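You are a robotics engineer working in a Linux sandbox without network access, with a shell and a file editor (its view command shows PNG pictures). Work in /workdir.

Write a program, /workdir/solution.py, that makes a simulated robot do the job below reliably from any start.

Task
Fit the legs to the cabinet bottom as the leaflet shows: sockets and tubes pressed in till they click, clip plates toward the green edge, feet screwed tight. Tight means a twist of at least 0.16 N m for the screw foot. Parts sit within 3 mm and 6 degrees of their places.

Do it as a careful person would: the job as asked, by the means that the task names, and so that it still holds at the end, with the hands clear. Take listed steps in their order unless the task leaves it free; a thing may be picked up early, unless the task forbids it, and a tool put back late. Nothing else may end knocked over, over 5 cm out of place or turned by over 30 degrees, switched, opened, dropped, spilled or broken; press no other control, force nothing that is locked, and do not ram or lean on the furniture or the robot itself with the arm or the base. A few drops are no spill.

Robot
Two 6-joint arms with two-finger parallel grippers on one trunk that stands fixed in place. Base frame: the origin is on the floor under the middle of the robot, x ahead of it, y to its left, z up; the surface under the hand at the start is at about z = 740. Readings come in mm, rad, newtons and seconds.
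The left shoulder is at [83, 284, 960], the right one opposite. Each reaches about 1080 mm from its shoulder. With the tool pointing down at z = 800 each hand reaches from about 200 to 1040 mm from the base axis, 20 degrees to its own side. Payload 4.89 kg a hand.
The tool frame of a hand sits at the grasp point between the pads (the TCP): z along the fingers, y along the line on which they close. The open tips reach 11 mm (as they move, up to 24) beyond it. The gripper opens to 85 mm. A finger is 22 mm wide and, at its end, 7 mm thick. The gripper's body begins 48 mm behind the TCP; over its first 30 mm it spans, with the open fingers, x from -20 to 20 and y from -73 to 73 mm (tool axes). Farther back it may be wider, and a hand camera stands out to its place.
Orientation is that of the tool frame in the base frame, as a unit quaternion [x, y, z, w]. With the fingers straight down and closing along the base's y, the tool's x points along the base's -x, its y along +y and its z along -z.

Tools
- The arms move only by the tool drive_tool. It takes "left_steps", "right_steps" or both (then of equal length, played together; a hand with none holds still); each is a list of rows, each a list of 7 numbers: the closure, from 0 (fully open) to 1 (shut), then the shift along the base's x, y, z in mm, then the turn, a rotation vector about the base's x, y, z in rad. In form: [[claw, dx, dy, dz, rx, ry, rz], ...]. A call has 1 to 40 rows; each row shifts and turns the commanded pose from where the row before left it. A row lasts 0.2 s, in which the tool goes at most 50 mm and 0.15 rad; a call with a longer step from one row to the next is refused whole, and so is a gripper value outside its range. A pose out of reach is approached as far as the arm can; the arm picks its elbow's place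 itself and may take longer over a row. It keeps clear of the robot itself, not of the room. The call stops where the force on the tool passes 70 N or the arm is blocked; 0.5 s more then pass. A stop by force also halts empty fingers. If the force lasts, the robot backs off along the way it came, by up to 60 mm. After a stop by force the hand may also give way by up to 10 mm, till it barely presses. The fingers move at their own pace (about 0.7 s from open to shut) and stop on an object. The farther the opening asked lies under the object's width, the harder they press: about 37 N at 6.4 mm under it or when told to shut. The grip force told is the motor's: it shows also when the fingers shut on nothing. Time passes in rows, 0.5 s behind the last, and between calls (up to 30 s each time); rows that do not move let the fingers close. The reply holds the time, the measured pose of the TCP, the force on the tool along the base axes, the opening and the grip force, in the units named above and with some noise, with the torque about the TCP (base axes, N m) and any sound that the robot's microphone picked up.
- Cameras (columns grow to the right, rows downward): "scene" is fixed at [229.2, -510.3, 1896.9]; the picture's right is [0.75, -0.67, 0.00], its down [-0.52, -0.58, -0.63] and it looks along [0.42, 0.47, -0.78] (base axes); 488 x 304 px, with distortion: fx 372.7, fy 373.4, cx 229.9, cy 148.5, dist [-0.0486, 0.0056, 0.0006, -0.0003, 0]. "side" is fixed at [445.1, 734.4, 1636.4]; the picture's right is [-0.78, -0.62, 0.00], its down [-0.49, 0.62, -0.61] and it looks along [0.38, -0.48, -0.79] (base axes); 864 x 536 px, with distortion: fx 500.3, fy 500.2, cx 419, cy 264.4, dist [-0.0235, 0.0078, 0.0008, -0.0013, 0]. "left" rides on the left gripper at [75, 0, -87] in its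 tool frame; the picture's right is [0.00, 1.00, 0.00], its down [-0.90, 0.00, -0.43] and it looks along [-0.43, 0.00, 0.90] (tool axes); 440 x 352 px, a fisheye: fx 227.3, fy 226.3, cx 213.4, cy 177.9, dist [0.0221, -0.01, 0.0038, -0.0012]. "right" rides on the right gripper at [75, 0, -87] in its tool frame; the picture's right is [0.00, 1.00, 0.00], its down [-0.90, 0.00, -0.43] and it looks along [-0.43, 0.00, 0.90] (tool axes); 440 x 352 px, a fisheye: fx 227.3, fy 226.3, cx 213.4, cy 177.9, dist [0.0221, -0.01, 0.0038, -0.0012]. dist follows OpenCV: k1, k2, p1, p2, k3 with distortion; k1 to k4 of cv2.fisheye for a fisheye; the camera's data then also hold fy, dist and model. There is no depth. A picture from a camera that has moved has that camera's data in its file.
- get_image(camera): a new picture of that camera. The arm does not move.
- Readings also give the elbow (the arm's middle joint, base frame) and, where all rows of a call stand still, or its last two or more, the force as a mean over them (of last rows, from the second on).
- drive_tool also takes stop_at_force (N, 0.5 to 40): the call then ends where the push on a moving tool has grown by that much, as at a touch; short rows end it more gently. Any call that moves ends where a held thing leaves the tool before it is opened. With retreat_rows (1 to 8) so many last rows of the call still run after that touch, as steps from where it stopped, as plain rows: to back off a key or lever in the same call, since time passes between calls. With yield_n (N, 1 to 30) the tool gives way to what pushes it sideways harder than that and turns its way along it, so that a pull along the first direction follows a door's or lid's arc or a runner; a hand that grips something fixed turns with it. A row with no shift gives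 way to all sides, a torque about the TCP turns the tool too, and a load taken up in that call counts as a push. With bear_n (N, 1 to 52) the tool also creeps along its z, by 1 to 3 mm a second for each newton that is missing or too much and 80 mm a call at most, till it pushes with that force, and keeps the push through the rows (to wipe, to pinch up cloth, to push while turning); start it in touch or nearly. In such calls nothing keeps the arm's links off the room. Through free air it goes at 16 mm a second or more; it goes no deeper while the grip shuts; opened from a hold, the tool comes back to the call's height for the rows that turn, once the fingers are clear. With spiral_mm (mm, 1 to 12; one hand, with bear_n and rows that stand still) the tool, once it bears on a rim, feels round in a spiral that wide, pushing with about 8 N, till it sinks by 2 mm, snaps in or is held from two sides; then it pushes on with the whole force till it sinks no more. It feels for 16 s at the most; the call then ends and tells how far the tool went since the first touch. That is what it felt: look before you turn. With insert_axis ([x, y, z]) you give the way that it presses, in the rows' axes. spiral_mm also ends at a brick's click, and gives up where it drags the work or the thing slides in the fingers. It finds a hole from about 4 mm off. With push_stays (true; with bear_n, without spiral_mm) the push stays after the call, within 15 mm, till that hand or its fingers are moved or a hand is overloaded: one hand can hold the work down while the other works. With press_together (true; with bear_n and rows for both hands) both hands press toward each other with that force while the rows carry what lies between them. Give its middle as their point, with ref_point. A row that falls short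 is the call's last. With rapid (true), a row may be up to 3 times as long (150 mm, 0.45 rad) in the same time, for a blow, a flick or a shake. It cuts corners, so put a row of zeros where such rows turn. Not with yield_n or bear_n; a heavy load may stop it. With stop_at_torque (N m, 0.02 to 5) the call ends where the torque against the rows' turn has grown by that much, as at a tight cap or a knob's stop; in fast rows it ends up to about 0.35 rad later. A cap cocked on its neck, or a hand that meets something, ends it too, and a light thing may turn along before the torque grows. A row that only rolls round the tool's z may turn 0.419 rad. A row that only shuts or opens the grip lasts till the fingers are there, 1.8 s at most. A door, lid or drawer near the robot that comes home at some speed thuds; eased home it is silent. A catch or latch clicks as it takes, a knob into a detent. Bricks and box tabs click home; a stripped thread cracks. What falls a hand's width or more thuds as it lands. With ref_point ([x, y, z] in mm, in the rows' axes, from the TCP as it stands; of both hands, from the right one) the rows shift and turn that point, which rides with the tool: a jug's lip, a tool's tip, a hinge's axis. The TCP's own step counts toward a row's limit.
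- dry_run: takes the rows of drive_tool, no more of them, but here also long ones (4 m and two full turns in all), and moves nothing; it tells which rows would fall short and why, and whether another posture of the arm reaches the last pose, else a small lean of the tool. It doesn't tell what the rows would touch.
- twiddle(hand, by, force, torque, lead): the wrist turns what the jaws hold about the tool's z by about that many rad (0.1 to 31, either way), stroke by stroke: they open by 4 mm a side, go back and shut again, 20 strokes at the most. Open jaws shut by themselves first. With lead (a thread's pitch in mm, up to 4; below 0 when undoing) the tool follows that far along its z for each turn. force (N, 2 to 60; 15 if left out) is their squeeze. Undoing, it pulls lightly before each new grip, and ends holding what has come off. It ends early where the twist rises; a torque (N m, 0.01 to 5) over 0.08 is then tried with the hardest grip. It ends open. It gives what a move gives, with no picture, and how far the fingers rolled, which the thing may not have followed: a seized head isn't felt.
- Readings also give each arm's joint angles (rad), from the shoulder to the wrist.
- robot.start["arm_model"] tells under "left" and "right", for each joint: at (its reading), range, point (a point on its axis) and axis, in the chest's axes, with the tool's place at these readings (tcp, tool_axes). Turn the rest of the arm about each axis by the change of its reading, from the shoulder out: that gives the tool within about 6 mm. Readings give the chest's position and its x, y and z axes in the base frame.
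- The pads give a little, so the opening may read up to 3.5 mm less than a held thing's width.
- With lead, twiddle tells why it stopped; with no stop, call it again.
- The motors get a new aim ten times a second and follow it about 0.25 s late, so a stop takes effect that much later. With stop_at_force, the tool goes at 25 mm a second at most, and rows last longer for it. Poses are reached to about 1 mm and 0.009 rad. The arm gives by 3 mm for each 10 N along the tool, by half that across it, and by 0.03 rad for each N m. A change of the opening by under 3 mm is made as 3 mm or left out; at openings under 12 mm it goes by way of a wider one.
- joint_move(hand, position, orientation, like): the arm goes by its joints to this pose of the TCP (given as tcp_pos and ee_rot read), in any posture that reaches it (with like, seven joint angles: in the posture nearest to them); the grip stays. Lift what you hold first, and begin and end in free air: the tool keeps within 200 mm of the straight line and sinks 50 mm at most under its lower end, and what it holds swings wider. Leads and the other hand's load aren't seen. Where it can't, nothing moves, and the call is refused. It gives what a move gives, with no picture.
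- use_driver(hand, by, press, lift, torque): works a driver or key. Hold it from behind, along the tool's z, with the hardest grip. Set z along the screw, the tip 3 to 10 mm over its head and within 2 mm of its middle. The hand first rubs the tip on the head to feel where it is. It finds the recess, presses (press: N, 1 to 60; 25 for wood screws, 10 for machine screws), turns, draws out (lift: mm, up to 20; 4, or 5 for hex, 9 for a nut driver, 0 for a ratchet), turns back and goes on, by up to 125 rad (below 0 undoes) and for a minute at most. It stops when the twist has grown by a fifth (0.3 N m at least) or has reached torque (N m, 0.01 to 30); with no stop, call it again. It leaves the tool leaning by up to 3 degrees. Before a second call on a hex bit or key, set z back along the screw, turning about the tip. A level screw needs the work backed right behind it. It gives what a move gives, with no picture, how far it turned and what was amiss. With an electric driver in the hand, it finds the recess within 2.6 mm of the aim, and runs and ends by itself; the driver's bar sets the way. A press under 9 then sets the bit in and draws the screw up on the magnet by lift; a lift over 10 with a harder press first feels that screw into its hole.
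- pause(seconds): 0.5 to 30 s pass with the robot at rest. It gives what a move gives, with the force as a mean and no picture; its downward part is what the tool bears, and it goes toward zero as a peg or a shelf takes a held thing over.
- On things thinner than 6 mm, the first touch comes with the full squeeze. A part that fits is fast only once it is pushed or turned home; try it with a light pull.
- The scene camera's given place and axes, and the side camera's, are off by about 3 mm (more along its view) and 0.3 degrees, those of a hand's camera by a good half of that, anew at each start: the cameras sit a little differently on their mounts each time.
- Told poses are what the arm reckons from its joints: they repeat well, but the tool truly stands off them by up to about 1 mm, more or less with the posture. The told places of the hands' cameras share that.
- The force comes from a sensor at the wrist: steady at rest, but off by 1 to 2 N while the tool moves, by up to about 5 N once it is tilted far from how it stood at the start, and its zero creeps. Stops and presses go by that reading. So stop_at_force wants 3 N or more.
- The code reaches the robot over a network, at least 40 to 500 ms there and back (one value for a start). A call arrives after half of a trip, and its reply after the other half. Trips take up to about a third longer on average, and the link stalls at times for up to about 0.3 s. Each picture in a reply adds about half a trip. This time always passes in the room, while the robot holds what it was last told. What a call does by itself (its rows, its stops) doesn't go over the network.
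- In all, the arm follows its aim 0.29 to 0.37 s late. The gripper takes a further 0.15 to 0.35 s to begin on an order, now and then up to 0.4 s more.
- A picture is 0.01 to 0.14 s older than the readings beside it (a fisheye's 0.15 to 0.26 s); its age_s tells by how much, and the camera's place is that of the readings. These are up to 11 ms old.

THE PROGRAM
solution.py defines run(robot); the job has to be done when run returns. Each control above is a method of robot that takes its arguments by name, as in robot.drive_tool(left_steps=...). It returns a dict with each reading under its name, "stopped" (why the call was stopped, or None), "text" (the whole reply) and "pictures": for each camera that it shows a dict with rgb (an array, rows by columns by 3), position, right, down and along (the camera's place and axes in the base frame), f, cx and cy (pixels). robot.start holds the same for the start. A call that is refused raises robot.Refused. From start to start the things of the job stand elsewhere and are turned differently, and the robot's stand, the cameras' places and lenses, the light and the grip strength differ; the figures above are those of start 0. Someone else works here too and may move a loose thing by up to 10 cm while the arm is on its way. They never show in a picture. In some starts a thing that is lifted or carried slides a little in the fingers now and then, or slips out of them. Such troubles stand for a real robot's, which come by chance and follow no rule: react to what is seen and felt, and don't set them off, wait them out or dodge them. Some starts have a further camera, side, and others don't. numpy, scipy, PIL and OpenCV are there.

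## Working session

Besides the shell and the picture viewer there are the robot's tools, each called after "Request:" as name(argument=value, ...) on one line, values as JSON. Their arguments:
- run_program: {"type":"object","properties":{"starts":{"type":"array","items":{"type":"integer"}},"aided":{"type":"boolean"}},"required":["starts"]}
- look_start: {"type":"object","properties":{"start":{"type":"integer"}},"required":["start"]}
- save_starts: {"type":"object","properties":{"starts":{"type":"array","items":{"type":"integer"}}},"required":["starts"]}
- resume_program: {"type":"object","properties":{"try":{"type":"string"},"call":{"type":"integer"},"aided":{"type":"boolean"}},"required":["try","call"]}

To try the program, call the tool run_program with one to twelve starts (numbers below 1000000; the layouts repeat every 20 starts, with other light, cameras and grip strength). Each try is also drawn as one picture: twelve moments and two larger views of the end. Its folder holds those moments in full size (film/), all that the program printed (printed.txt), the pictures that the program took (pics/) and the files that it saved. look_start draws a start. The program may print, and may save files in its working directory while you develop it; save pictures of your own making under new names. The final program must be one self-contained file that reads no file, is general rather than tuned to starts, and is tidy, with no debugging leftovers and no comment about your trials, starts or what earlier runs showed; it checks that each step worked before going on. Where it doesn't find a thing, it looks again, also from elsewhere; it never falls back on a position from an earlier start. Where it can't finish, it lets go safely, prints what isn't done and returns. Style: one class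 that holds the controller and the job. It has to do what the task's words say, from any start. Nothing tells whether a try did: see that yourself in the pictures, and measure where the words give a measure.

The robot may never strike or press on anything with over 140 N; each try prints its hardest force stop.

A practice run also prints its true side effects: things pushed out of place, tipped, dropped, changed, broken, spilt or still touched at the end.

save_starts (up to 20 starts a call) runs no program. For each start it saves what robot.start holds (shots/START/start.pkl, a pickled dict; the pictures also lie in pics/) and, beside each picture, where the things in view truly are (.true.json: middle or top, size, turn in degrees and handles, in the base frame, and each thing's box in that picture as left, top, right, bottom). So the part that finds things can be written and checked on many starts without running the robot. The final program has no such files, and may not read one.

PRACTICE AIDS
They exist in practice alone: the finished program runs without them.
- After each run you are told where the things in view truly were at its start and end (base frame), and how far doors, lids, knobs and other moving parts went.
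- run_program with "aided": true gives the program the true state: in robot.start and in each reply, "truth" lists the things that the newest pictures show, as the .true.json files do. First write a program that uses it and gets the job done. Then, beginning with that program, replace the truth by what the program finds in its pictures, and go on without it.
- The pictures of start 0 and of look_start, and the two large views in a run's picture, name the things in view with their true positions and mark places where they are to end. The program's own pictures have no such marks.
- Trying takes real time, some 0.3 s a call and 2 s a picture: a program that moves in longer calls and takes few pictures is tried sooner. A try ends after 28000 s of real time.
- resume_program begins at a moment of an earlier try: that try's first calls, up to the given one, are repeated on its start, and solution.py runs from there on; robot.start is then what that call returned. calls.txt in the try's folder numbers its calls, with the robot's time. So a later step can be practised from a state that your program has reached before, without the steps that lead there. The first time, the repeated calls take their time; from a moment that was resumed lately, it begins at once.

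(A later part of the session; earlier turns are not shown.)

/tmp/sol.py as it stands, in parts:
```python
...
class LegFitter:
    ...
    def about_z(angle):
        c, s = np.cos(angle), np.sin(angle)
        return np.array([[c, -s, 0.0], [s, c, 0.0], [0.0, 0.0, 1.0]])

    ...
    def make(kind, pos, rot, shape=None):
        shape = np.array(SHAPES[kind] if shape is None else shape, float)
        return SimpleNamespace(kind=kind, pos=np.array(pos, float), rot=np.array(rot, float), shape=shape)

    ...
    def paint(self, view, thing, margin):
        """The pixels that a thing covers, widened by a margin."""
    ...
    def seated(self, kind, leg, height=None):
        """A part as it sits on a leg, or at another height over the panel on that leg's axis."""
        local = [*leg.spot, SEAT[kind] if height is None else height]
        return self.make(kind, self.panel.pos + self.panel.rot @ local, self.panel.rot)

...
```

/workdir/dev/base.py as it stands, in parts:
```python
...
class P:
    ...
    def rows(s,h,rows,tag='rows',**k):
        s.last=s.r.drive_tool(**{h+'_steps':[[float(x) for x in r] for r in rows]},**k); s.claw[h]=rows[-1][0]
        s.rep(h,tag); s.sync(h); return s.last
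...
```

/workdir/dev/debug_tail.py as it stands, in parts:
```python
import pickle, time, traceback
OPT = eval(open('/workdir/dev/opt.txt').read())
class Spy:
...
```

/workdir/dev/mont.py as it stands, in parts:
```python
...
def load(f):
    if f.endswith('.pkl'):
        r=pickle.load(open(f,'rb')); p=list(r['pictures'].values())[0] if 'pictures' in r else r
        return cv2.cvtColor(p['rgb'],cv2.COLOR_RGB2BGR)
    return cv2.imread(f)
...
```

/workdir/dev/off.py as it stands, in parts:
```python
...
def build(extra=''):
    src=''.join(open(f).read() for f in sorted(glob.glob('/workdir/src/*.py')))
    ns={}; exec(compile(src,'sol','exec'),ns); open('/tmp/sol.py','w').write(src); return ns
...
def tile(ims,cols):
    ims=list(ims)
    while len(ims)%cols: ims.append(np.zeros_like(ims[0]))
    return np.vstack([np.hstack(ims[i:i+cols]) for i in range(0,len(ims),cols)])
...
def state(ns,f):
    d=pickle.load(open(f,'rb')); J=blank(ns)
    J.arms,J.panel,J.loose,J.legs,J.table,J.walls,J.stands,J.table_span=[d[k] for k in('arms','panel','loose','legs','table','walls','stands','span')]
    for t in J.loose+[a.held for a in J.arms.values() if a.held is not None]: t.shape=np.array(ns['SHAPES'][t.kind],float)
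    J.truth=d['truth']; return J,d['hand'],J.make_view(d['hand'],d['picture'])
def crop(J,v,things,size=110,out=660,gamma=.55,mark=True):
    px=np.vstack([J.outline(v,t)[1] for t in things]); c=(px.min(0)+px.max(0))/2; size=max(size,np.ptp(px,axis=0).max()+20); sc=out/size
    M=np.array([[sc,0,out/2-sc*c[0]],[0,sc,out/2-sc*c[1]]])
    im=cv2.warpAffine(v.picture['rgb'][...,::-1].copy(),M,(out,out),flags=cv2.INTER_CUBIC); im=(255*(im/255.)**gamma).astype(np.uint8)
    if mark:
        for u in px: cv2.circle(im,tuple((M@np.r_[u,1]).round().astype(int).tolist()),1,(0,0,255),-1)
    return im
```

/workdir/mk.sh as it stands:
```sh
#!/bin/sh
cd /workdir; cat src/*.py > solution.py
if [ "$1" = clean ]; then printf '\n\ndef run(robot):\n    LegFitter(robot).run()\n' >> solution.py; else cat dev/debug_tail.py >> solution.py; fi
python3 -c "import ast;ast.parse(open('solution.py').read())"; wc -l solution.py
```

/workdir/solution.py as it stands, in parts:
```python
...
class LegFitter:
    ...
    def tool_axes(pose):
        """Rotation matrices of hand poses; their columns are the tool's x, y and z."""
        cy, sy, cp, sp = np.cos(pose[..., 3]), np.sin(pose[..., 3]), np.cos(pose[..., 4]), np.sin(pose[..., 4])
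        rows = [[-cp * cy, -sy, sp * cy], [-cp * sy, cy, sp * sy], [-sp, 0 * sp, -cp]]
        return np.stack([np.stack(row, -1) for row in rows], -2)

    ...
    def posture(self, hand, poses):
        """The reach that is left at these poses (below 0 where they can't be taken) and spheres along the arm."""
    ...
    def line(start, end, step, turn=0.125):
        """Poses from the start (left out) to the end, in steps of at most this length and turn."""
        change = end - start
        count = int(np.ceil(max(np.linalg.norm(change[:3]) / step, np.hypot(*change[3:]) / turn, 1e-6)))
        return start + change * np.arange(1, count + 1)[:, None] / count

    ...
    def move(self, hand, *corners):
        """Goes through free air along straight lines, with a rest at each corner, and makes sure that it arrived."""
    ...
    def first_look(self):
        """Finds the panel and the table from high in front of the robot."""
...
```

Request:
run_program(starts=[41,42,43,44,47,48], aided=true)

```text
start 41: the program ran to its end; ended at 500 s after 196 calls; force stops 0; side effects: none; picture: runs/020_start41/film.png
truly, at the start (base frame, mm): kickboard clip middle [859.0, 554.0, 749.0], turned -115.0 degrees; kickboard clip middle [877.0, -158.0, 749.0], turned -53.0 degrees; peg socket middle [752.0, 511.0, 760.0], turned -90.0 degrees; leg tube middle [935.0, 474.0, 802.0], turned -68.0 degrees; screw foot middle [633.0, 480.0, 760.0], turned -77.0 degrees; peg socket middle [770.0, -145.0, 760.0], turned -114.0 degrees; leg tube middle [979.0, -70.0, 802.0], turned -103.0 degrees; screw foot middle [641.0, -121.0, 760.0], turned -85.0 degrees; peg socket middle [715.0, 615.0, 760.0], turned -85.0 degrees; leg tube middle [1013.0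, 471.0, 802.0], turned -73.0 degrees; screw foot middle [629.0, 613.0, 760.0], turned -109.0 degrees; peg socket middle [838.0, -280.0, 760.0], turned -86.0 degrees; leg tube middle [938.0, -228.0, 802.0], turned -71.0 degrees; screw foot middle [655.0, -234.0, 760.0], turned -86.0 degrees; cabinet bottom panel middle [794.0, 175.0, 749.0], turned -90.0 degrees
truly, at the end (base frame, mm): kickboard clip middle [602.0, 390.0, 749.0], turned -121.0 degrees; kickboard clip middle [774.0, -61.0, 767.0], turned -47.0 degrees; peg socket middle [677.0, 124.0, 783.0], turned -78.0 degrees; leg tube middle [756.0, 388.0, 820.0], turned -67.0 degrees; screw foot middle [742.0, 102.0, 778.0], turned -84.0 degrees; peg socket middle [767.0, -150.0, 760.0], turned -105.0 degrees; leg tube middle [979.0, -70.0, 802.0], turned -103.0 degrees; screw foot middle [634.0, -106.0, 760.0], turned -84.0 degrees; peg socket middle [715.0, 615.0, 760.0], turned -85.0 degrees; leg tube middle [1013.0, 471.0, 802.0], turned -73.0 degrees; screw foot middle [629.0, 613.0, 760.0], turned -109.0 degrees; peg socket middle [719.0, 57.0, 783.0], turned -52.0 degrees; leg tube middle [745.0, 192.0, 820.0], turned -39.0 degrees; screw foot middle [655.0, -234.0, 760.0], turned -86.0 degrees
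the left hand fell short of a pose
the right hand has no clear way
the right hand has no clear way
the right hand fell short of a pose
calls 195 sim 495.9 real 360

start 42: the program ran to its end; ended at 414 s after 177 calls; force stops 0; side effects: none; picture: runs/020_start42/film.png
truly, at the start (base frame, mm): kickboard clip middle [864.0, 473.0, 749.0], turned -102.0 degrees; kickboard clip middle [860.0, -203.0, 749.0], turned -37.0 degrees; peg socket middle [737.0, 474.0, 760.0], turned -90.0 degrees; leg tube middle [954.0, 525.0, 802.0], turned -72.0 degrees; screw foot middle [639.0, 513.0, 760.0], turned -104.0 degrees; peg socket middle [771.0, -135.0, 760.0], turned -90.0 degrees; leg tube middle [898.0, -121.0, 802.0], turned -86.0 degrees; screw foot middle [693.0, -149.0, 760.0], turned -83.0 degrees; peg socket middle [848.0, 637.0, 760.0], turned -127.0 degrees; leg tube middle [1010.0, 606.0, 802.0], turned -120.0 degrees; screw foot middle [691.0, 614.0, 760.0], turned -101.0 degrees; peg socket middle [759.0, -243.0, 760.0], turned -40.0 degrees; leg tube middle [1020.0, -220.0, 802.0], turned -79.0 degrees; screw foot middle [629.0, -241.0, 760.0], turned -64.0 degrees; cabinet bottom panel middle [794.0, 175.0, 749.0], turned -90.0 degrees
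truly, at the end (base frame, mm): kickboard clip middle [760.0, 460.0, 749.0], turned 94.0 degrees; kickboard clip middle [710.0, 225.0, 767.0], turned -10.0 degrees; peg socket middle [767.0, 188.0, 778.0], turned -89.0 degrees; leg tube middle [848.0, 165.0, 775.0], turned -6.0 degrees; screw foot middle [639.0, 513.0, 760.0], turned -104.0 degrees; peg socket middle [771.0, -135.0, 760.0], turned -90.0 degrees; leg tube middle [755.0, 127.0, 820.0], turned -82.0 degrees; screw foot middle [628.0, -124.0, 760.0], turned -83.0 degrees; peg socket middle [848.0, 637.0, 760.0], turned -127.0 degrees; leg tube middle [1010.0, 606.0, 802.0], turned -120.0 degrees; screw foot middle [691.0, 614.0, 760.0], turned -101.0 degrees; peg socket middle [759.0, -243.0, 760.0], turned -40.0 degrees; leg tube middle [1020.0, -220.0, 802.0], turned -79.0 degrees; screw foot middle [629.0, -241.0, 760.0], turned -64.0 degrees
the jaws didn't close on the foot
a foot isn't where it was
a foot isn't where it was
a foot isn't where it was
a foot isn't where it was
the right hand fell short of a pose
the right hand fell short of a pose
calls 176 sim 410.2 real 311

start 43: the program ran to its end; ended at 542 s after 203 calls; force stops 0; side effects: none; picture: runs/020_start43/film.png
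truly, at the start (base frame, mm): kickboard clip middle [841.0, 470.0, 749.0], turned -88.0 degrees; kickboard clip middle [978.0, -60.0, 749.0], turned -50.0 degrees; peg socket middle [768.0, 503.0, 760.0], turned -94.0 degrees; leg tube middle [930.0, 513.0, 802.0], turned -107.0 degrees; screw foot middle [663.0, 499.0, 760.0], turned -108.0 degrees; peg socket middle [754.0, -155.0, 760.0], turned -100.0 degrees; leg tube middle [1027.0, -138.0, 802.0], turned -97.0 degrees; screw foot middle [667.0, -121.0, 760.0], turned -89.0 degrees; peg socket middle [770.0, 590.0, 760.0], turned -94.0 degrees; leg tube middle [839.0, 647.0, 802.0], turned -119.0 degrees; screw foot middle [690.0, 599.0, 760.0], turned -85.0 degrees; peg socket middle [823.0, -275.0, 760.0], turned -93.0 degrees; leg tube middle [937.0, -189.0, 802.0], turned -75.0 degrees; screw foot middle [633.0, -252.0, 760.0], turned -90.0 degrees; cabinet bottom panel middle [794.0, 175.0, 749.0], turned -90.0 degrees
truly, at the end (base frame, mm): kickboard clip middle [811.0, 255.0, 781.0], turned -87.0 degrees; kickboard clip middle [757.0, 125.0, 781.0], turned -87.0 degrees; peg socket middle [768.0, 503.0, 760.0], turned -94.0 degrees; leg tube middle [930.0, 513.0, 802.0], turned -107.0 degrees; screw foot middle [711.0, 341.0, 778.0], turned -112.0 degrees; peg socket middle [827.0, 41.0, 778.0], turned -95.0 degrees; leg tube middle [1027.0, -138.0, 802.0], turned -97.0 degrees; screw foot middle [666.0, -96.0, 760.0], turned -89.0 degrees; peg socket middle [763.0, 183.0, 778.0], turned -91.0 degrees; leg tube middle [820.0, 170.0, 775.0], turned -176.0 degrees; screw foot middle [858.0, 179.0, 778.0], turned -68.0 degrees; peg socket middle [860.0, -77.0, 775.0], turned -32.0 degrees;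 leg tube middle [715.0, -31.0, 820.0], turned -50.0 degrees; screw foot middle [633.0, -252.0, 760.0], turned -90.0 degrees
the right hand has no clear way
the right hand fell short of a pose
calls 202 sim 537.5 real 394

start 44: the program ran to its end; ended at 457 s after 204 calls; force stops 0; side effects: none; picture: runs/020_start44/film.png
truly, at the start (base frame, mm): kickboard clip middle [945.0, 477.0, 749.0], turned -81.0 degrees; kickboard clip middle [906.0, -201.0, 749.0], turned -37.0 degrees; peg socket middle [719.0, 492.0, 760.0], turned -89.0 degrees; leg tube middle [925.0, 539.0, 802.0], turned -86.0 degrees; screw foot middle [637.0, 476.0, 760.0], turned -101.0 degrees; peg socket middle [763.0, -142.0, 760.0], turned -112.0 degrees; leg tube middle [976.0, -99.0, 802.0], turned -59.0 degrees; screw foot middle [676.0, -143.0, 760.0], turned -92.0 degrees; peg socket middle [742.0, 604.0, 760.0], turned -120.0 degrees; leg tube middle [927.0, 635.0, 802.0], turned -77.0 degrees; screw foot middle [648.0, 613.0, 760.0], turned -72.0 degrees; peg socket middle [720.0, -269.0, 760.0], turned -96.0 degrees; leg tube middle [1038.0, -148.0, 802.0], turned -70.0 degrees; screw foot middle [642.0, -275.0, 760.0], turned -91.0 degrees
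truly, at the end (base frame, mm): kickboard clip middle [774.0, 277.0, 781.0], turned 64.0 degrees; kickboard clip middle [926.0, -175.0, 749.0], turned -40.0 degrees; peg socket middle [664.0, 245.0, 778.0], turned 143.0 degrees; leg tube middle [702.0, 292.0, 794.0], turned -57.0 degrees; screw foot middle [841.0, 337.0, 778.0], turned -106.0 degrees; peg socket middle [721.0, 131.0, 778.0], turned -104.0 degrees; leg tube middle [762.0, 165.0, 785.0], turned -6.0 degrees; screw foot middle [662.0, -172.0, 765.0], turned -29.0 degrees; peg socket middle [742.0, 604.0, 760.0], turned -120.0 degrees; leg tube middle [927.0, 635.0, 802.0], turned -77.0 degrees; screw foot middle [954.0, 404.0, 767.0], turned -146.0 degrees; peg socket middle [803.0, 146.0, 778.0], turned -40.0 degrees; leg tube middle [1038.0, -148.0, 802.0], turned -70.0 degrees; screw foot middle [642.0, -275.0, 760.0], turned -91.0 degrees
the right hand has no clear way
the right hand fell short of a pose
the right hand fell short of a pose
the right hand has no clear way
the right hand fell short of a pose
calls 203 sim 454.1 real 351

start 47: the program ran to its end; ended at 419 s after 180 calls; force stops 0; side effects: none; picture: runs/020_start47/film.png
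truly, at the start (base frame, mm): kickboard clip middle [846.0, 489.0, 749.0], turned -106.0 degrees; kickboard clip middle [796.0, -223.0, 749.0], turned -61.0 degrees; peg socket middle [762.0, 498.0, 760.0], turned -91.0 degrees; leg tube middle [928.0, 479.0, 802.0], turned -89.0 degrees; screw foot middle [684.0, 510.0, 760.0], turned -76.0 degrees; peg socket middle [768.0, -135.0, 760.0], turned -78.0 degrees; leg tube middle [1030.0, -105.0, 802.0], turned -127.0 degrees; screw foot middle [628.0, -161.0, 760.0], turned -84.0 degrees; peg socket middle [779.0, 631.0, 760.0], turned -80.0 degrees; leg tube middle [951.0, 565.0, 802.0], turned -125.0 degrees; screw foot middle [666.0, 607.0, 760.0], turned -73.0 degrees; peg socket middle [875.0, -276.0, 760.0], turned -98.0 degrees; leg tube middle [954.0, -277.0, 802.0], turned -98.0 degrees; screw foot middle [626.0, -238.0, 760.0], turned -88.0 degrees
truly, at the end (base frame, mm): kickboard clip middle [638.0, 283.0, 758.0], turned -74.0 degrees; kickboard clip middle [796.0, -223.0, 749.0], turned -61.0 degrees; peg socket middle [838.0, 222.0, 778.0], turned -91.0 degrees; leg tube middle [790.0, 298.0, 775.0], turned -8.0 degrees; screw foot middle [710.0, 393.0, 778.0], turned -109.0 degrees; peg socket middle [768.0, -135.0, 760.0], turned -78.0 degrees; leg tube middle [1030.0, -105.0, 802.0], turned -127.0 degrees; screw foot middle [687.0, -193.0, 760.0], turned -85.0 degrees; peg socket middle [779.0, 631.0, 760.0], turned -80.0 degrees; leg tube middle [951.0, 565.0, 802.0], turned -125.0 degrees; screw foot middle [714.0, 135.0, 778.0], turned -52.0 degrees; peg socket middle [875.0, -276.0, 760.0], turned -98.0 degrees; leg tube middle [808.0, -34.0, 820.0], turned -46.0 degrees; screw foot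 middle [626.0, -238.0, 760.0], turned -88.0 degrees
the fingers met something on their way to the foot
a foot isn't where it was
a foot isn't where it was
a foot isn't where it was
calls 179 sim 415.7 real 317

start 48: the program ran to its end; ended at 403 s after 167 calls; force stops 0; side effects: none; picture: runs/020_start48/film.png
truly, at the start (base frame, mm): kickboard clip middle [857.0, 544.0, 749.0], turned -129.0 degrees; kickboard clip middle [927.0, -214.0, 749.0], turned -60.0 degrees; peg socket middle [763.0, 492.0, 760.0], turned -65.0 degrees; leg tube middle [890.0, 479.0, 802.0], turned -87.0 degrees; screw foot middle [662.0, 508.0, 760.0], turned -94.0 degrees; peg socket middle [747.0, -153.0, 760.0], turned -95.0 degrees; leg tube middle [857.0, -120.0, 802.0], turned -93.0 degrees; screw foot middle [641.0, -132.0, 760.0], turned -90.0 degrees; peg socket middle [844.0, 628.0, 760.0], turned -86.0 degrees; leg tube middle [1025.0, 572.0, 802.0], turned -85.0 degrees; screw foot middle [656.0, 602.0, 760.0], turned -94.0 degrees; peg socket middle [741.0, -255.0, 760.0], turned -109.0 degrees; leg tube middle [1024.0, -119.0, 802.0], turned -92.0 degrees; screw foot middle [625.0, -236.0, 760.0], turned -105.0 degrees
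truly, at the end (base frame, mm): kickboard clip middle [857.0, 544.0, 749.0], turned -129.0 degrees; kickboard clip middle [927.0, -214.0, 749.0], turned -60.0 degrees; peg socket middle [763.0, 492.0, 760.0], turned -65.0 degrees; leg tube middle [832.0, 170.0, 775.0], turned -170.0 degrees; screw foot middle [662.0, 508.0, 760.0], turned -94.0 degrees; peg socket middle [803.0, 11.0, 778.0], turned -99.0 degrees; leg tube middle [857.0, -120.0, 802.0], turned -96.0 degrees; screw foot middle [646.0, -103.0, 764.0], turned -53.0 degrees; peg socket middle [707.0, 321.0, 778.0], turned -90.0 degrees; leg tube middle [1025.0, 572.0, 802.0], turned -85.0 degrees; screw foot middle [656.0, 602.0, 760.0], turned -94.0 degrees; peg socket middle [741.0, -255.0, 760.0], turned -109.0 degrees; leg tube middle [1024.0, -119.0, 802.0], turned -92.0 degrees; screw foot middle [625.0, -236.0, 760.0], turned -105.0 degrees
the left hand fell short of a pose
the right hand has no clear way
the left hand fell short of a pose
the left hand fell short of a pose
the right hand fell short of a pose
a foot isn't where it was
the clip isn't where it was
the left hand fell short of a pose
the right hand has no clear way
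calls 166 sim 399.2 real 296
```

```bash
cd /workdir; for s in 41 42 43 44 47 48; do grep TRUTH runs/020_start$s/calls.log | cut -c1-400; done; grep -h -B1 'out of reach' runs/020_start4[28]/calls.log | sed -e 's/ F \[[^]]*\]//' | cut -c1-200 | head -8; cat > /tmp/a.py <<'E'
import sys; sys.path.insert(0,'/workdir/dev')
from off import *
ims=[]
for s in (41,42,43,44,47,48):
    F=sorted(glob.glob(f'runs/020_start{s}/look*.pkl'))
    d=pickle.load(open(F[-10],'rb')); im=d['picture']['rgb'][...,::-1].copy(); im=cv2.resize(im[20:280,30:410],None,fx=1.6,fy=1.6,interpolation=cv2.INTER_CUBIC); cv2.putText(im,str(s),(5,20),0,.6,(0,0,255),2); ims.append(im)
cv2.imwrite('/tmp/a.png',tile(ims,3))
E
python3 /tmp/a.py
```

```text
195 TRUTH [('clip', [602.0, 390.0, 749.0], -121.0, 180), ('clip', [774.0, -61.0, 767.0], -47.0, 0), ('socket', [677.0, 124.0, 783.0], -78.0, 105), ('foot', [742.0, 102.0, 778.0], -84.0, 0), ('socket', [719.0, 57.0, 783.0], -52.0, 105)]
176 TRUTH [('clip', [760.0, 460.0, 749.0], 94.0, 180), ('clip', [710.0, 225.0, 767.0], -10.0, 0), ('socket', [767.0, 188.0, 778.0], -89.0, 0), ('tube', [848.0, 165.0, 775.0], -6.0, 90)]
202 TRUTH [('clip', [811.0, 255.0, 781.0], -87.0, 90), ('clip', [757.0, 125.0, 781.0], -87.0, 90), ('foot', [711.0, 341.0, 778.0], -112.0, 0), ('socket', [827.0, 41.0, 778.0], -95.0, 0), ('socket', [763.0, 183.0, 778.0], -91.0, 0), ('tube', [820.0, 170.0, 775.0], -176.0, 90), ('foot', [858.0, 179.0, 778.0], -68.0, 0), ('socket', [860.0, -77.0, 775.0], -32.0, 40)]
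203 TRUTH [('clip', [774.0, 277.0, 781.0], 64.0, 90), ('socket', [664.0, 245.0, 778.0], 143.0, 180), ('tube', [702.0, 292.0, 794.0], -57.0, 70), ('foot', [841.0, 337.0, 778.0], -106.0, 0), ('socket', [721.0, 131.0, 778.0], -104.0, 0), ('tube', [762.0, 165.0, 785.0], -6.0, 80), ('foot', [662.0, -172.0, 765.0], -29.0, 75), ('foot', [954.0, 404.0, 767.0], -146.0, 88), ('socket', [803.0, 146.0, 778.0]
179 TRUTH [('clip', [638.0, 283.0, 758.0], -74.0, 157), ('socket', [838.0, 222.0, 778.0], -91.0, 0), ('tube', [790.0, 298.0, 775.0], -8.0, 90), ('foot', [710.0, 393.0, 778.0], -109.0, 0), ('foot', [714.0, 135.0, 778.0], -52.0, 0)]
166 TRUTH [('tube', [832.0, 170.0, 775.0], -170.0, 90), ('socket', [803.0, 11.0, 778.0], -99.0, 0), ('foot', [646.0, -103.0, 764.0], -53.0, 76), ('socket', [707.0, 321.0, 778.0], -90.0, 0)]
102 233.1 r 20  [698.7, 203.2, 941.7] [-11.1, -14.6, -0.1] T -0.02 w 16.8 38.7 
103 235.1 r 4  [697.8, 261.1, 941.2] [-11.1, -15.1, -0.0] T -0.02 w 84.7 0.2 ['right hand out of reach, approached as far as the arm can: row 3 (row 3: jo', 'heard: thud']
--
129 297.2 r 13  [754.6, 103.7, 914.2] [-0.1, -5.0, 0.0] T -0.01 w 33.6 38.8 
130 299.2 r 4  [753.3, 186.6, 913.6] [-0.1, -5.2, 0.1] T -0.01 w 85.3 0.0 ['right hand out of reach, approached as far as the arm can: row 4 (row 4: jo']
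--
31 77.4 l 3  [641.4, -130.6, 922.8] [0.0, -0.2, -0.1] T 0.01 w 82.4 0.1 
33 78.8 l 5  [641.5, -130.6, 916.9] [0.0, -0.2, 0.0] T 0.01 w 82.4 0.1 ['left hand out of reach, approached as far as the arm can: row 1 (row 1: the']
```

View /tmp/a.png

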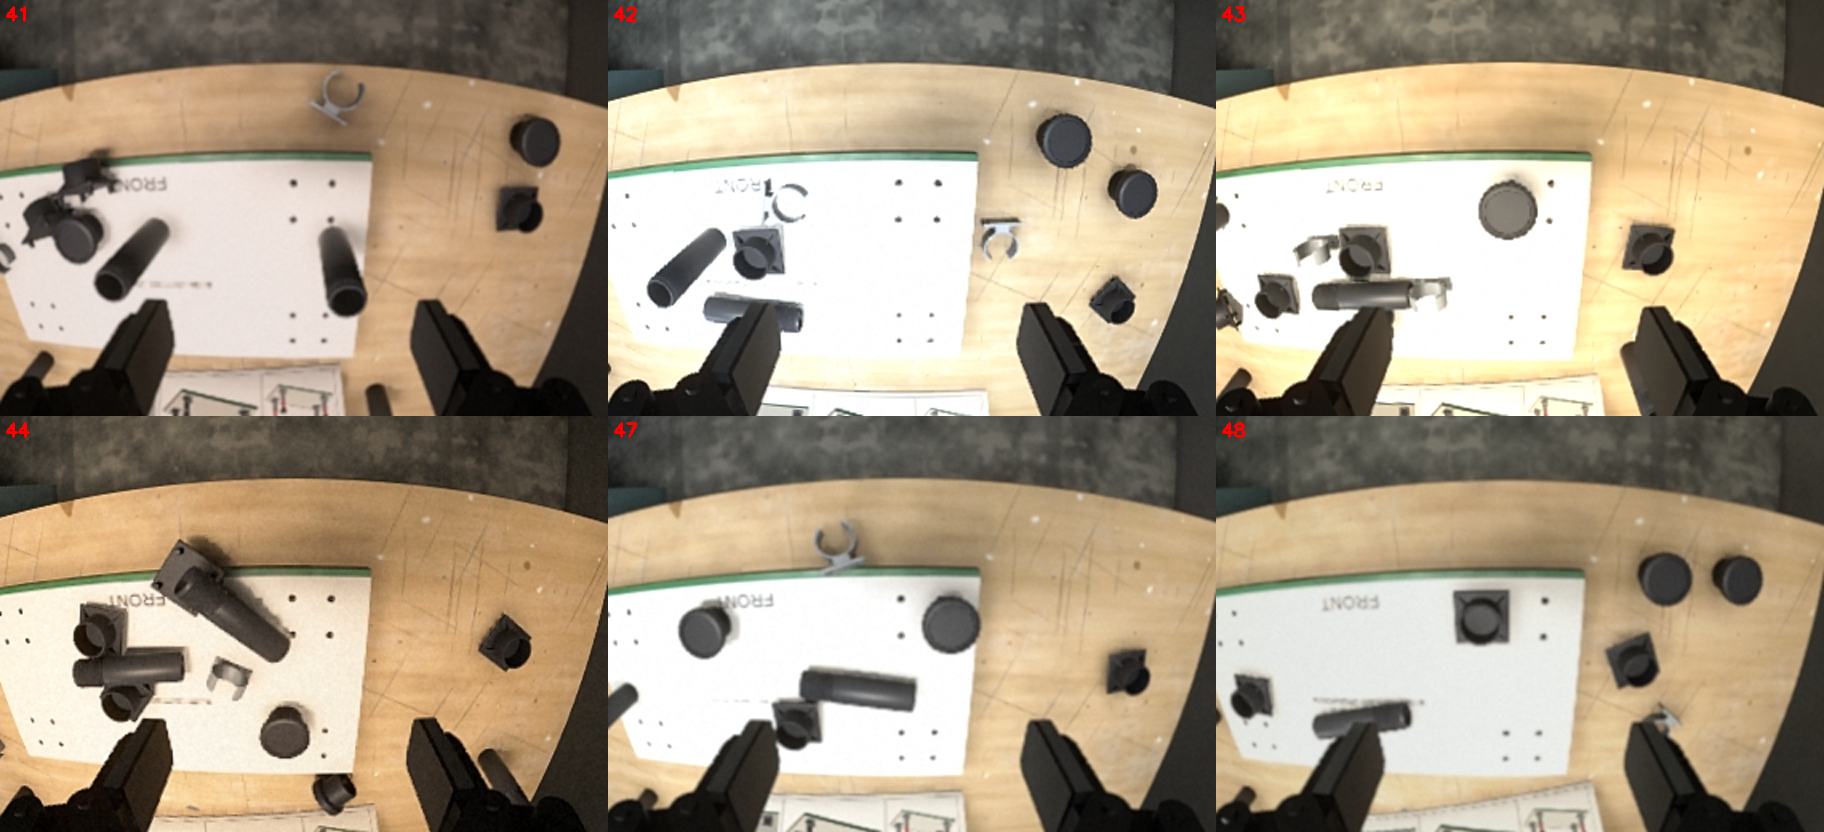

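```bash
cd /workdir; cat > dev/probe.py <<'E'

class Probe(Debug):
    def run(s):
        s.first_look(); R = s.robot.r
        def dry(hand, goal):
            a = s.arms[hand]; rows = []; aim = a.aim
            for p in s.line(a.pose, np.array(goal, float), 44):
                t = s.tool_axes(p); rows.append([0, *(p[:3] - aim[0]), *Rotation.from_matrix(t @ aim[1].T).as_rotvec()]); aim = p[:3], t
            r = R.dry_run(**{hand + '_steps': np.array(rows).tolist()})
            print(hand, goal, len(rows), 'slack %.0f' % s.posture(hand, np.array([goal], float))[0][0], r['text'][:230].replace('\n', ' '))
        for parks in (((504, 500, 1040), (504, -150, 1040)), ((430, 620, 1060), (430, -270, 1060))):
            s.move('left', np.r_[parks[0], 0, 0]); s.move('right', np.r_[700, 0, 950, 0, 0])
            for g in ((698, 300, 940, -0.2, 0.26), (750, 200, 800, 0, 0), (640, 380, 800, 0, 0), (700, 500, 800, 0, 0)): dry('right', g)
            s.move('right', np.r_[parks[1], 0, 0]); s.move('left', np.r_[700, 300, 950, 0, 0])
            for g in ((641, -130, 900, 0, 0), (641, -130, 790, 0, 0), (800, -250, 790, 0, 0.3)): dry('left', g)
Debug = Probe
E
./mk.sh; cat dev/probe.py >> solution.py
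```

```text
1471 solution.py
```

Request:
run_program(starts=[0])

```text
start 0: the program ran to its end; ended at 43 s after 28 calls; force stops 0; side effects: none; picture: runs/021_start0/film.png
truly, at the start (base frame, mm): kickboard clip middle [968.0, 532.0, 749.0], turned -88.0 degrees; kickboard clip middle [864.0, -144.0, 749.0], turned -79.0 degrees; peg socket middle [774.0, 475.0, 760.0], turned -91.0 degrees; leg tube middle [971.0, 435.0, 802.0], turned -89.0 degrees; screw foot middle [684.0, 480.0, 760.0], turned -69.0 degrees; peg socket middle [767.0, -133.0, 760.0], turned -99.0 degrees; leg tube middle [940.0, -131.0, 802.0], turned -124.0 degrees; screw foot middle [658.0, -148.0, 760.0], turned -100.0 degrees; peg socket middle [758.0, 618.0, 760.0], turned -83.0 degrees; leg tube middle [843.0, 612.0, 802.0], turned -128.0 degrees; screw foot middle [668.0, 584.0, 760.0], turned -74.0 degrees; peg socket middle [765.0, -257.0, 760.0], turned -101.0 degrees; leg tube middle [852.0, -272.0, 802.0], turned -93.0 degrees; screw foot middle [648.0, -256.0, 760.0], turned -88.0 degrees; cabinet bottom panel middle [794.0, 175.0, 749.0], turned -90.0 degrees
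truly, at the end (base frame, mm): kickboard clip middle [968.0, 532.0, 749.0], turned -88.0 degrees; kickboard clip middle [864.0, -144.0, 749.0], turned -79.0 degrees; peg socket middle [774.0, 475.0, 760.0], turned -91.0 degrees; leg tube middle [971.0, 435.0, 802.0], turned -89.0 degrees; screw foot middle [684.0, 480.0, 760.0], turned -69.0 degrees; peg socket middle [767.0, -133.0, 760.0], turned -99.0 degrees; leg tube middle [940.0, -131.0, 802.0], turned -124.0 degrees; screw foot middle [658.0, -148.0, 760.0], turned -100.0 degrees; peg socket middle [758.0, 618.0, 760.0], turned -83.0 degrees; leg tube middle [843.0, 612.0, 802.0], turned -128.0 degrees; screw foot middle [668.0, 584.0, 760.0], turned -74.0 degrees; peg socket middle [765.0, -257.0, 760.0], turned -101.0 degrees; leg tube middle [852.0, -272.0, 802.0], turned -93.0 degrees; screw foot middle [648.0, -256.0, 760.0], turned -88.0 degrees; cabinet bottom panel middle [794.0, 175.0, 749.0], turned -90.0 degrees
.192, -0.192, 0.0] rad about th
right (640, 380, 800, 0, 0) 10 slack -66 right hand would fall short: row 8, 9, 10 (row 8: joint 3 at its end (1 is at the shoulder); short by 27.0 mm and 0.0 rad; no clear posture reaches the last pose from here)
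right (700, 500, 800, 0, 0) 12 slack -199 right hand would fall short: row 6, 7, 8, 9, 10, 11, 12 (row 6: joint 3 at its end (1 is at the shoulder); short by 22.0 mm and 0.0 rad; no clear posture reaches the last pose from here)
left (641, -130, 900, 0, 0) 10 slack 104 left hand would fall short: row 10 (row 10: the arm would meet the other arm; short by 11.0 mm and 0.0 rad; no clear posture reaches the last pose from here; it does with the tool turned by [-0.262, 0.0, 0.0] rad about the base ax
left (641, -130, 790, 0, 0) 11 slack 124 every row is in reach
left (800, -250, 790, 0, 0.3) 14 slack -24 left hand would fall short: row 14 (row 14: joint 3 at its end (1 is at the shoulder); short by 31.0 mm and 0.017 rad; no clear posture reaches the last pose from here; it does with the tool turned by [-0.349, -0.367, -0.105] rad 
right (698, 300, 940, -0.2, 0.26) 7 slack -30 right hand would fall short: row 7 (row 7: joint 3 at its end (1 is at the shoulder); short by 44.0 mm and 0.052 rad; no clear posture reaches the last pose from here; it does with the tool turned by [0.489, -0.105, 0.14] rad abou
right (750, 200, 800, 0, 0) 6 slack -5 right hand would fall short: row 6 (row 6: joint 3 at its end (1 is at the shoulder); short by 6.0 mm and 0.0 rad; no clear posture reaches the last pose from here; it does with the tool turned by [0.192, -0.192, 0.0] rad about th
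right (640, 380, 800, 0, 0) 10 slack -66 right hand would fall short: row 8, 9, 10 (row 8: joint 3 at its end (1 is at the shoulder); short by 27.0 mm and 0.0 rad; no clear posture reaches the last pose from here)
right (700, 500, 800, 0, 0) 12 slack -199 right hand would fall short: row 6, 7, 8, 9, 10, 11, 12 (row 6: joint 3 at its end (1 is at the shoulder); short by 22.0 mm and 0.0 rad; no clear posture reaches the last pose from here)
left (641, -130, 900, 0, 0) 10 slack 104 every row is in reach
left (641, -130, 790, 0, 0) 11 slack 124 every row is in reach
left (800, -250, 790, 0, 0.3) 14 slack -24 left hand would fall short: row 14 (row 14: joint 3 at its end (1 is at the shoulder); short by 31.0 mm and 0.017 rad; no clear posture reaches the last pose from here; it does with the tool turned by [-0.349, -0.367, -0.105] rad 
calls 14 sim 41.8 real 27
```

```bash
cd /workdir; cat > /tmp/a.py <<'E'
import sys,re; sys.path.insert(0,'/workdir/dev')
from off import *
ns=build(); ims=[]
for s,k in ((23,'tube'),(32,'tube')):
    L=open(f'runs/015_start{s}/calls.log').read()
    n=int(re.findall(r'(\d+) HAND foot',L)[0]); J,h,v=state(ns,f'runs/015_start{s}/look{n:04d}.pkl')
    ims.append(crop(J,v,[J.seated('tube',J.legs[0])],out=440,mark=False))
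for s in (43,47,48,42):
    F=sorted(glob.glob(f'runs/020_start{s}/look*.pkl'))[-20:]
    best=None
    for f in F:
        J,h,v=state(ns,f)
        for q in J.truth:
            if 'tube' in q['name'] and q['tilt']==90:
                d=np.linalg.norm(q['centre']-v.origin)
                R=J.about_z(np.radians(q['yaw']+90))@Rotation.from_rotvec([0,np.pi/2,0]).as_matrix(); t=J.make('tube',q['centre']-62*R[:,2],R)
                if v.seen[J.paint(v,t,0)].mean()>.9 and (best is None or d<best[0]): best=d,J,v,t,q
    print(s,best[0],best[4]); ims.append(crop(*best[1:3],[best[3]],out=440,mark=False))
cv2.imwrite('/tmp/a.png',tile(ims,3))
E
python3 /tmp/a.py
```

```text
43 392.88900677749564 {'name': 'leg tube', 'centre': [820.0, 170.0, 775.0], 'size': [34.0, 34.0, 124.0], 'yaw': -176.0, 'tilt': 90, 'foot_top_z': [757.0, 793.0]}
47 331.94941660297974 {'name': 'leg tube', 'centre': [790.0, 298.0, 775.0], 'size': [34.0, 34.0, 124.0], 'yaw': -8.0, 'tilt': 90, 'foot_top_z': [752.0, 798.0]}
48 403.6520726376816 {'name': 'leg tube', 'centre': [832.0, 170.0, 775.0], 'size': [34.0, 34.0, 124.0], 'yaw': -170.0, 'tilt': 90, 'foot_top_z': [757.0, 793.0]}
42 403.3483624921649 {'name': 'leg tube', 'centre': [848.0, 165.0, 775.0], 'size': [34.0, 34.0, 124.0], 'yaw': -6.0, 'tilt': 90, 'foot_top_z': [752.0, 798.0]}/tmp/a.py:17: RuntimeWarning: Mean of empty slice.
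  if v.seen[J.paint(v,t,0)].mean()>.9 and (best is None or d<best[0]): best=d,J,v,t,q
numpy/_core/_methods.py:144: RuntimeWarning: invalid value encountered in scalar divide
  ret = ret.dtype.type(ret / rcount)
```

View /tmp/a.png

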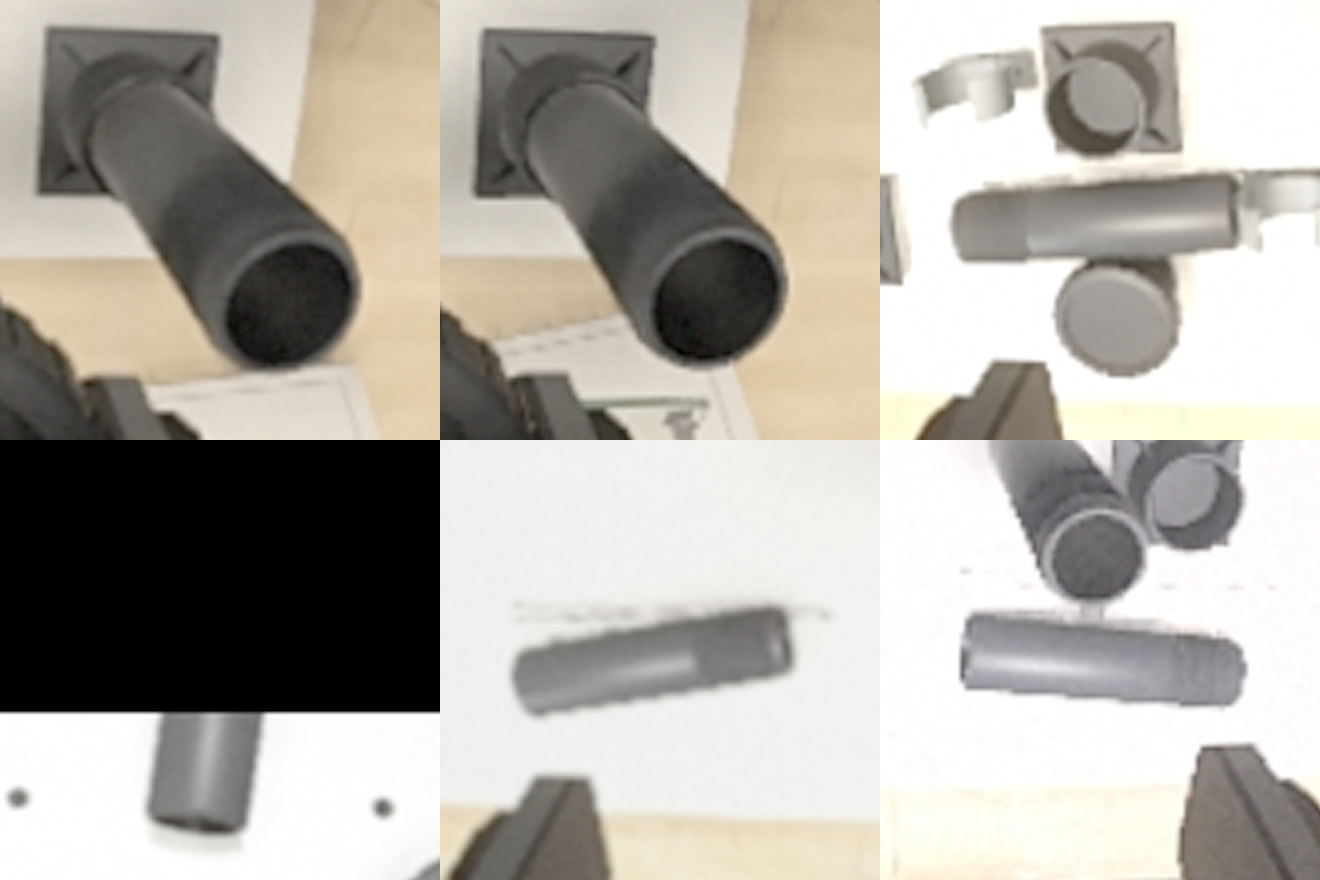

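```bash
cd /workdir; f() { grep -E "^($2) " runs/015_start$1/calls.log | sed -e "s/'stop_at_force'/saf/" -e "s/\['stopped in row \([0-9]*\).*/stop\1/" -e 's/ T -\?[0-9.]* w.*[0-9] \(stop\|\[\|$\)/ \1/' -e 's/| prior.*//' | cut -c1-150; }; echo 23; f 23 '50[4-9]|51[0-2]'; echo 32; f 32 '6[3-9]|70'; echo 31; f 31 '27[5-9]|28[0-3]'
```

```text
23
504 1453.8 r 3  [633.0, -251.2, 778.1] [-39.9, -10.1, -0.1] F [-1.1, -0.1, 0.6] 
505 1455.7 r 4  [632.9, -251.3, 802.9] [-39.9, -10.1, -0.1] F [-0.8, -0.2, -0.3] 
506 1460.2 r 18  [679.2, 48.8, 945.1] [19.6, -9.9, 0.0] F [-0.2, -0.3, 0.1] 
507 HAND foot share 0.90 moved [-0.1 -0.1  0.4] [-0.6  1.8 -0. ] err [ 0.9 -0.1  0.1] yaw 0.0 tilt 2.1/0 
507 LEG front right share 0.80 moved [ 0.8 -0.3 -0. ] at [705.5 -22.1 758.7] lean [-0.2  0.5]
508 1463.5 r 8  [703.8, -22.2, 944.9] [19.7, -12.1, -0.0] F [-0.1, 0.0, 0.5] 
509 1465.2 r 4  [703.6, -22.1, 931.8] [19.7, -12.1, -0.0] F [0.2, -0.3, 0.7] 
510 1467.9 r 11 {saf: 4.0} [703.7, -22.3, 926.2] [19.7, -12.1, -0.0] F [0.0, -0.3, 1.0] stop9
511 1470.8 r 10 {'bear_n': 10} [703.6, -22.0, 925.2] [19.7, -12.1, -0.0] F [-1.2, -0.8, 10.2] 
512 1475.8 r 10 {'bear_n': 10, 'spiral_mm': 4} [703.5, -22.3, 925.2] [20.3, -12.2, -0.1] F [0.8, 0.9, 1.5] ['the right tool went since the first touch
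32
63 130.8 l 4  [713.4, 364.5, 802.5] [-0.3, -0.2, 0.2] F [-3.3, 0.9, 25.9] 
64 131.9 l 11 {saf: 4.0} [712.6, 364.6, 802.4] [-0.3, -0.0, -0.1] F [0.7, -0.6, 4.1] stop2
65 133.2 l 3  [712.2, 364.2, 802.5] [-0.2, 0.6, -0.0] F [0.2, 0.0, 3.1] 
66 134.6 l 11 {saf: 4.0} [712.3, 364.1, 802.5] [-0.2, 0.5, -0.0] F [0.7, -0.2, 0.6] stop4
67 136.0 l 3  [712.3, 364.1, 802.5] [-0.3, 0.5, -0.0] F [0.7, -0.1, 0.0] 
68 138.8 l 10 {'bear_n': 10} [713.3, 363.6, 802.3] [-0.2, 0.2, 0.1] F [-3.0, 0.7, 11.2] 
69 155.7 l 10 {'bear_n': 50.0, 'spiral_mm': 4} [712.9, 362.5, 802.2] [-0.3, 0.5, -0.0] F [1.4, 0.8, 5.5] ['the left tool went since the first touch: [
70 157.2 l 4  [711.0, 363.9, 811.3] [0.2, 0.3, 0.0] F [0.0, 0.2, -0.8] 
31
275 710.0 r 11  [684.2, 54.3, 932.6] [1.1, -14.9, -0.1] F [0.1, -0.5, -0.4] 
276 HAND clip share 0.82 moved [-0.4 -0.1  0.3] [-0.   0.8 -0. ] err [ 1.  -0.2  2.6] yaw -0.0 tilt 0.7/1 
276 LEG front right share 0.86 moved [ 0.8  0.4 -0. ] at [718.8 -19.2 759.7] lean [-0.3  0.2]
277 713.8 r 8  [685.7, -19.8, 932.4] [1.0, -15.7, -0.0] F [-0.2, -0.4, -0.4] 
278 715.9 r 5  [677.4, -20.1, 917.1] [0.9, -29.7, 0.4] F [0.0, -0.7, 0.1] 
279 719.6 r 13 {saf: 3} [677.4, -20.2, 905.9] [0.9, -29.5, 0.4] F [-1.0, -1.0, 0.2] 
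280 723.8 r 15 {saf: 3} [683.8, -19.8, 906.6] [1.0, -29.5, 0.1] F [-1.3, -0.8, -0.2] 
280 HOOK [ 2.77  0.13 -2.95] [-0.69 -0.02  0.  ]
281 727.2 r 11 {saf: 6} [689.1, -19.5, 908.0] [1.2, -15.7, -0.0] F [-0.2, -0.3, -0.2] 
282 728.8 r 33 {saf: 6} [689.1, -19.5, 905.4] [1.1, -15.5, -0.1] F [-1.1, -0.1, -6.3] stop3
282 SET clip front right rim False click False off [ 2.5  0.2 91.3]
283 730.7 r 4  [686.1, -20.2, 934.5] [1.1, -15.3, -0.1] F [-0.5, -0.8, 0.1] 
```

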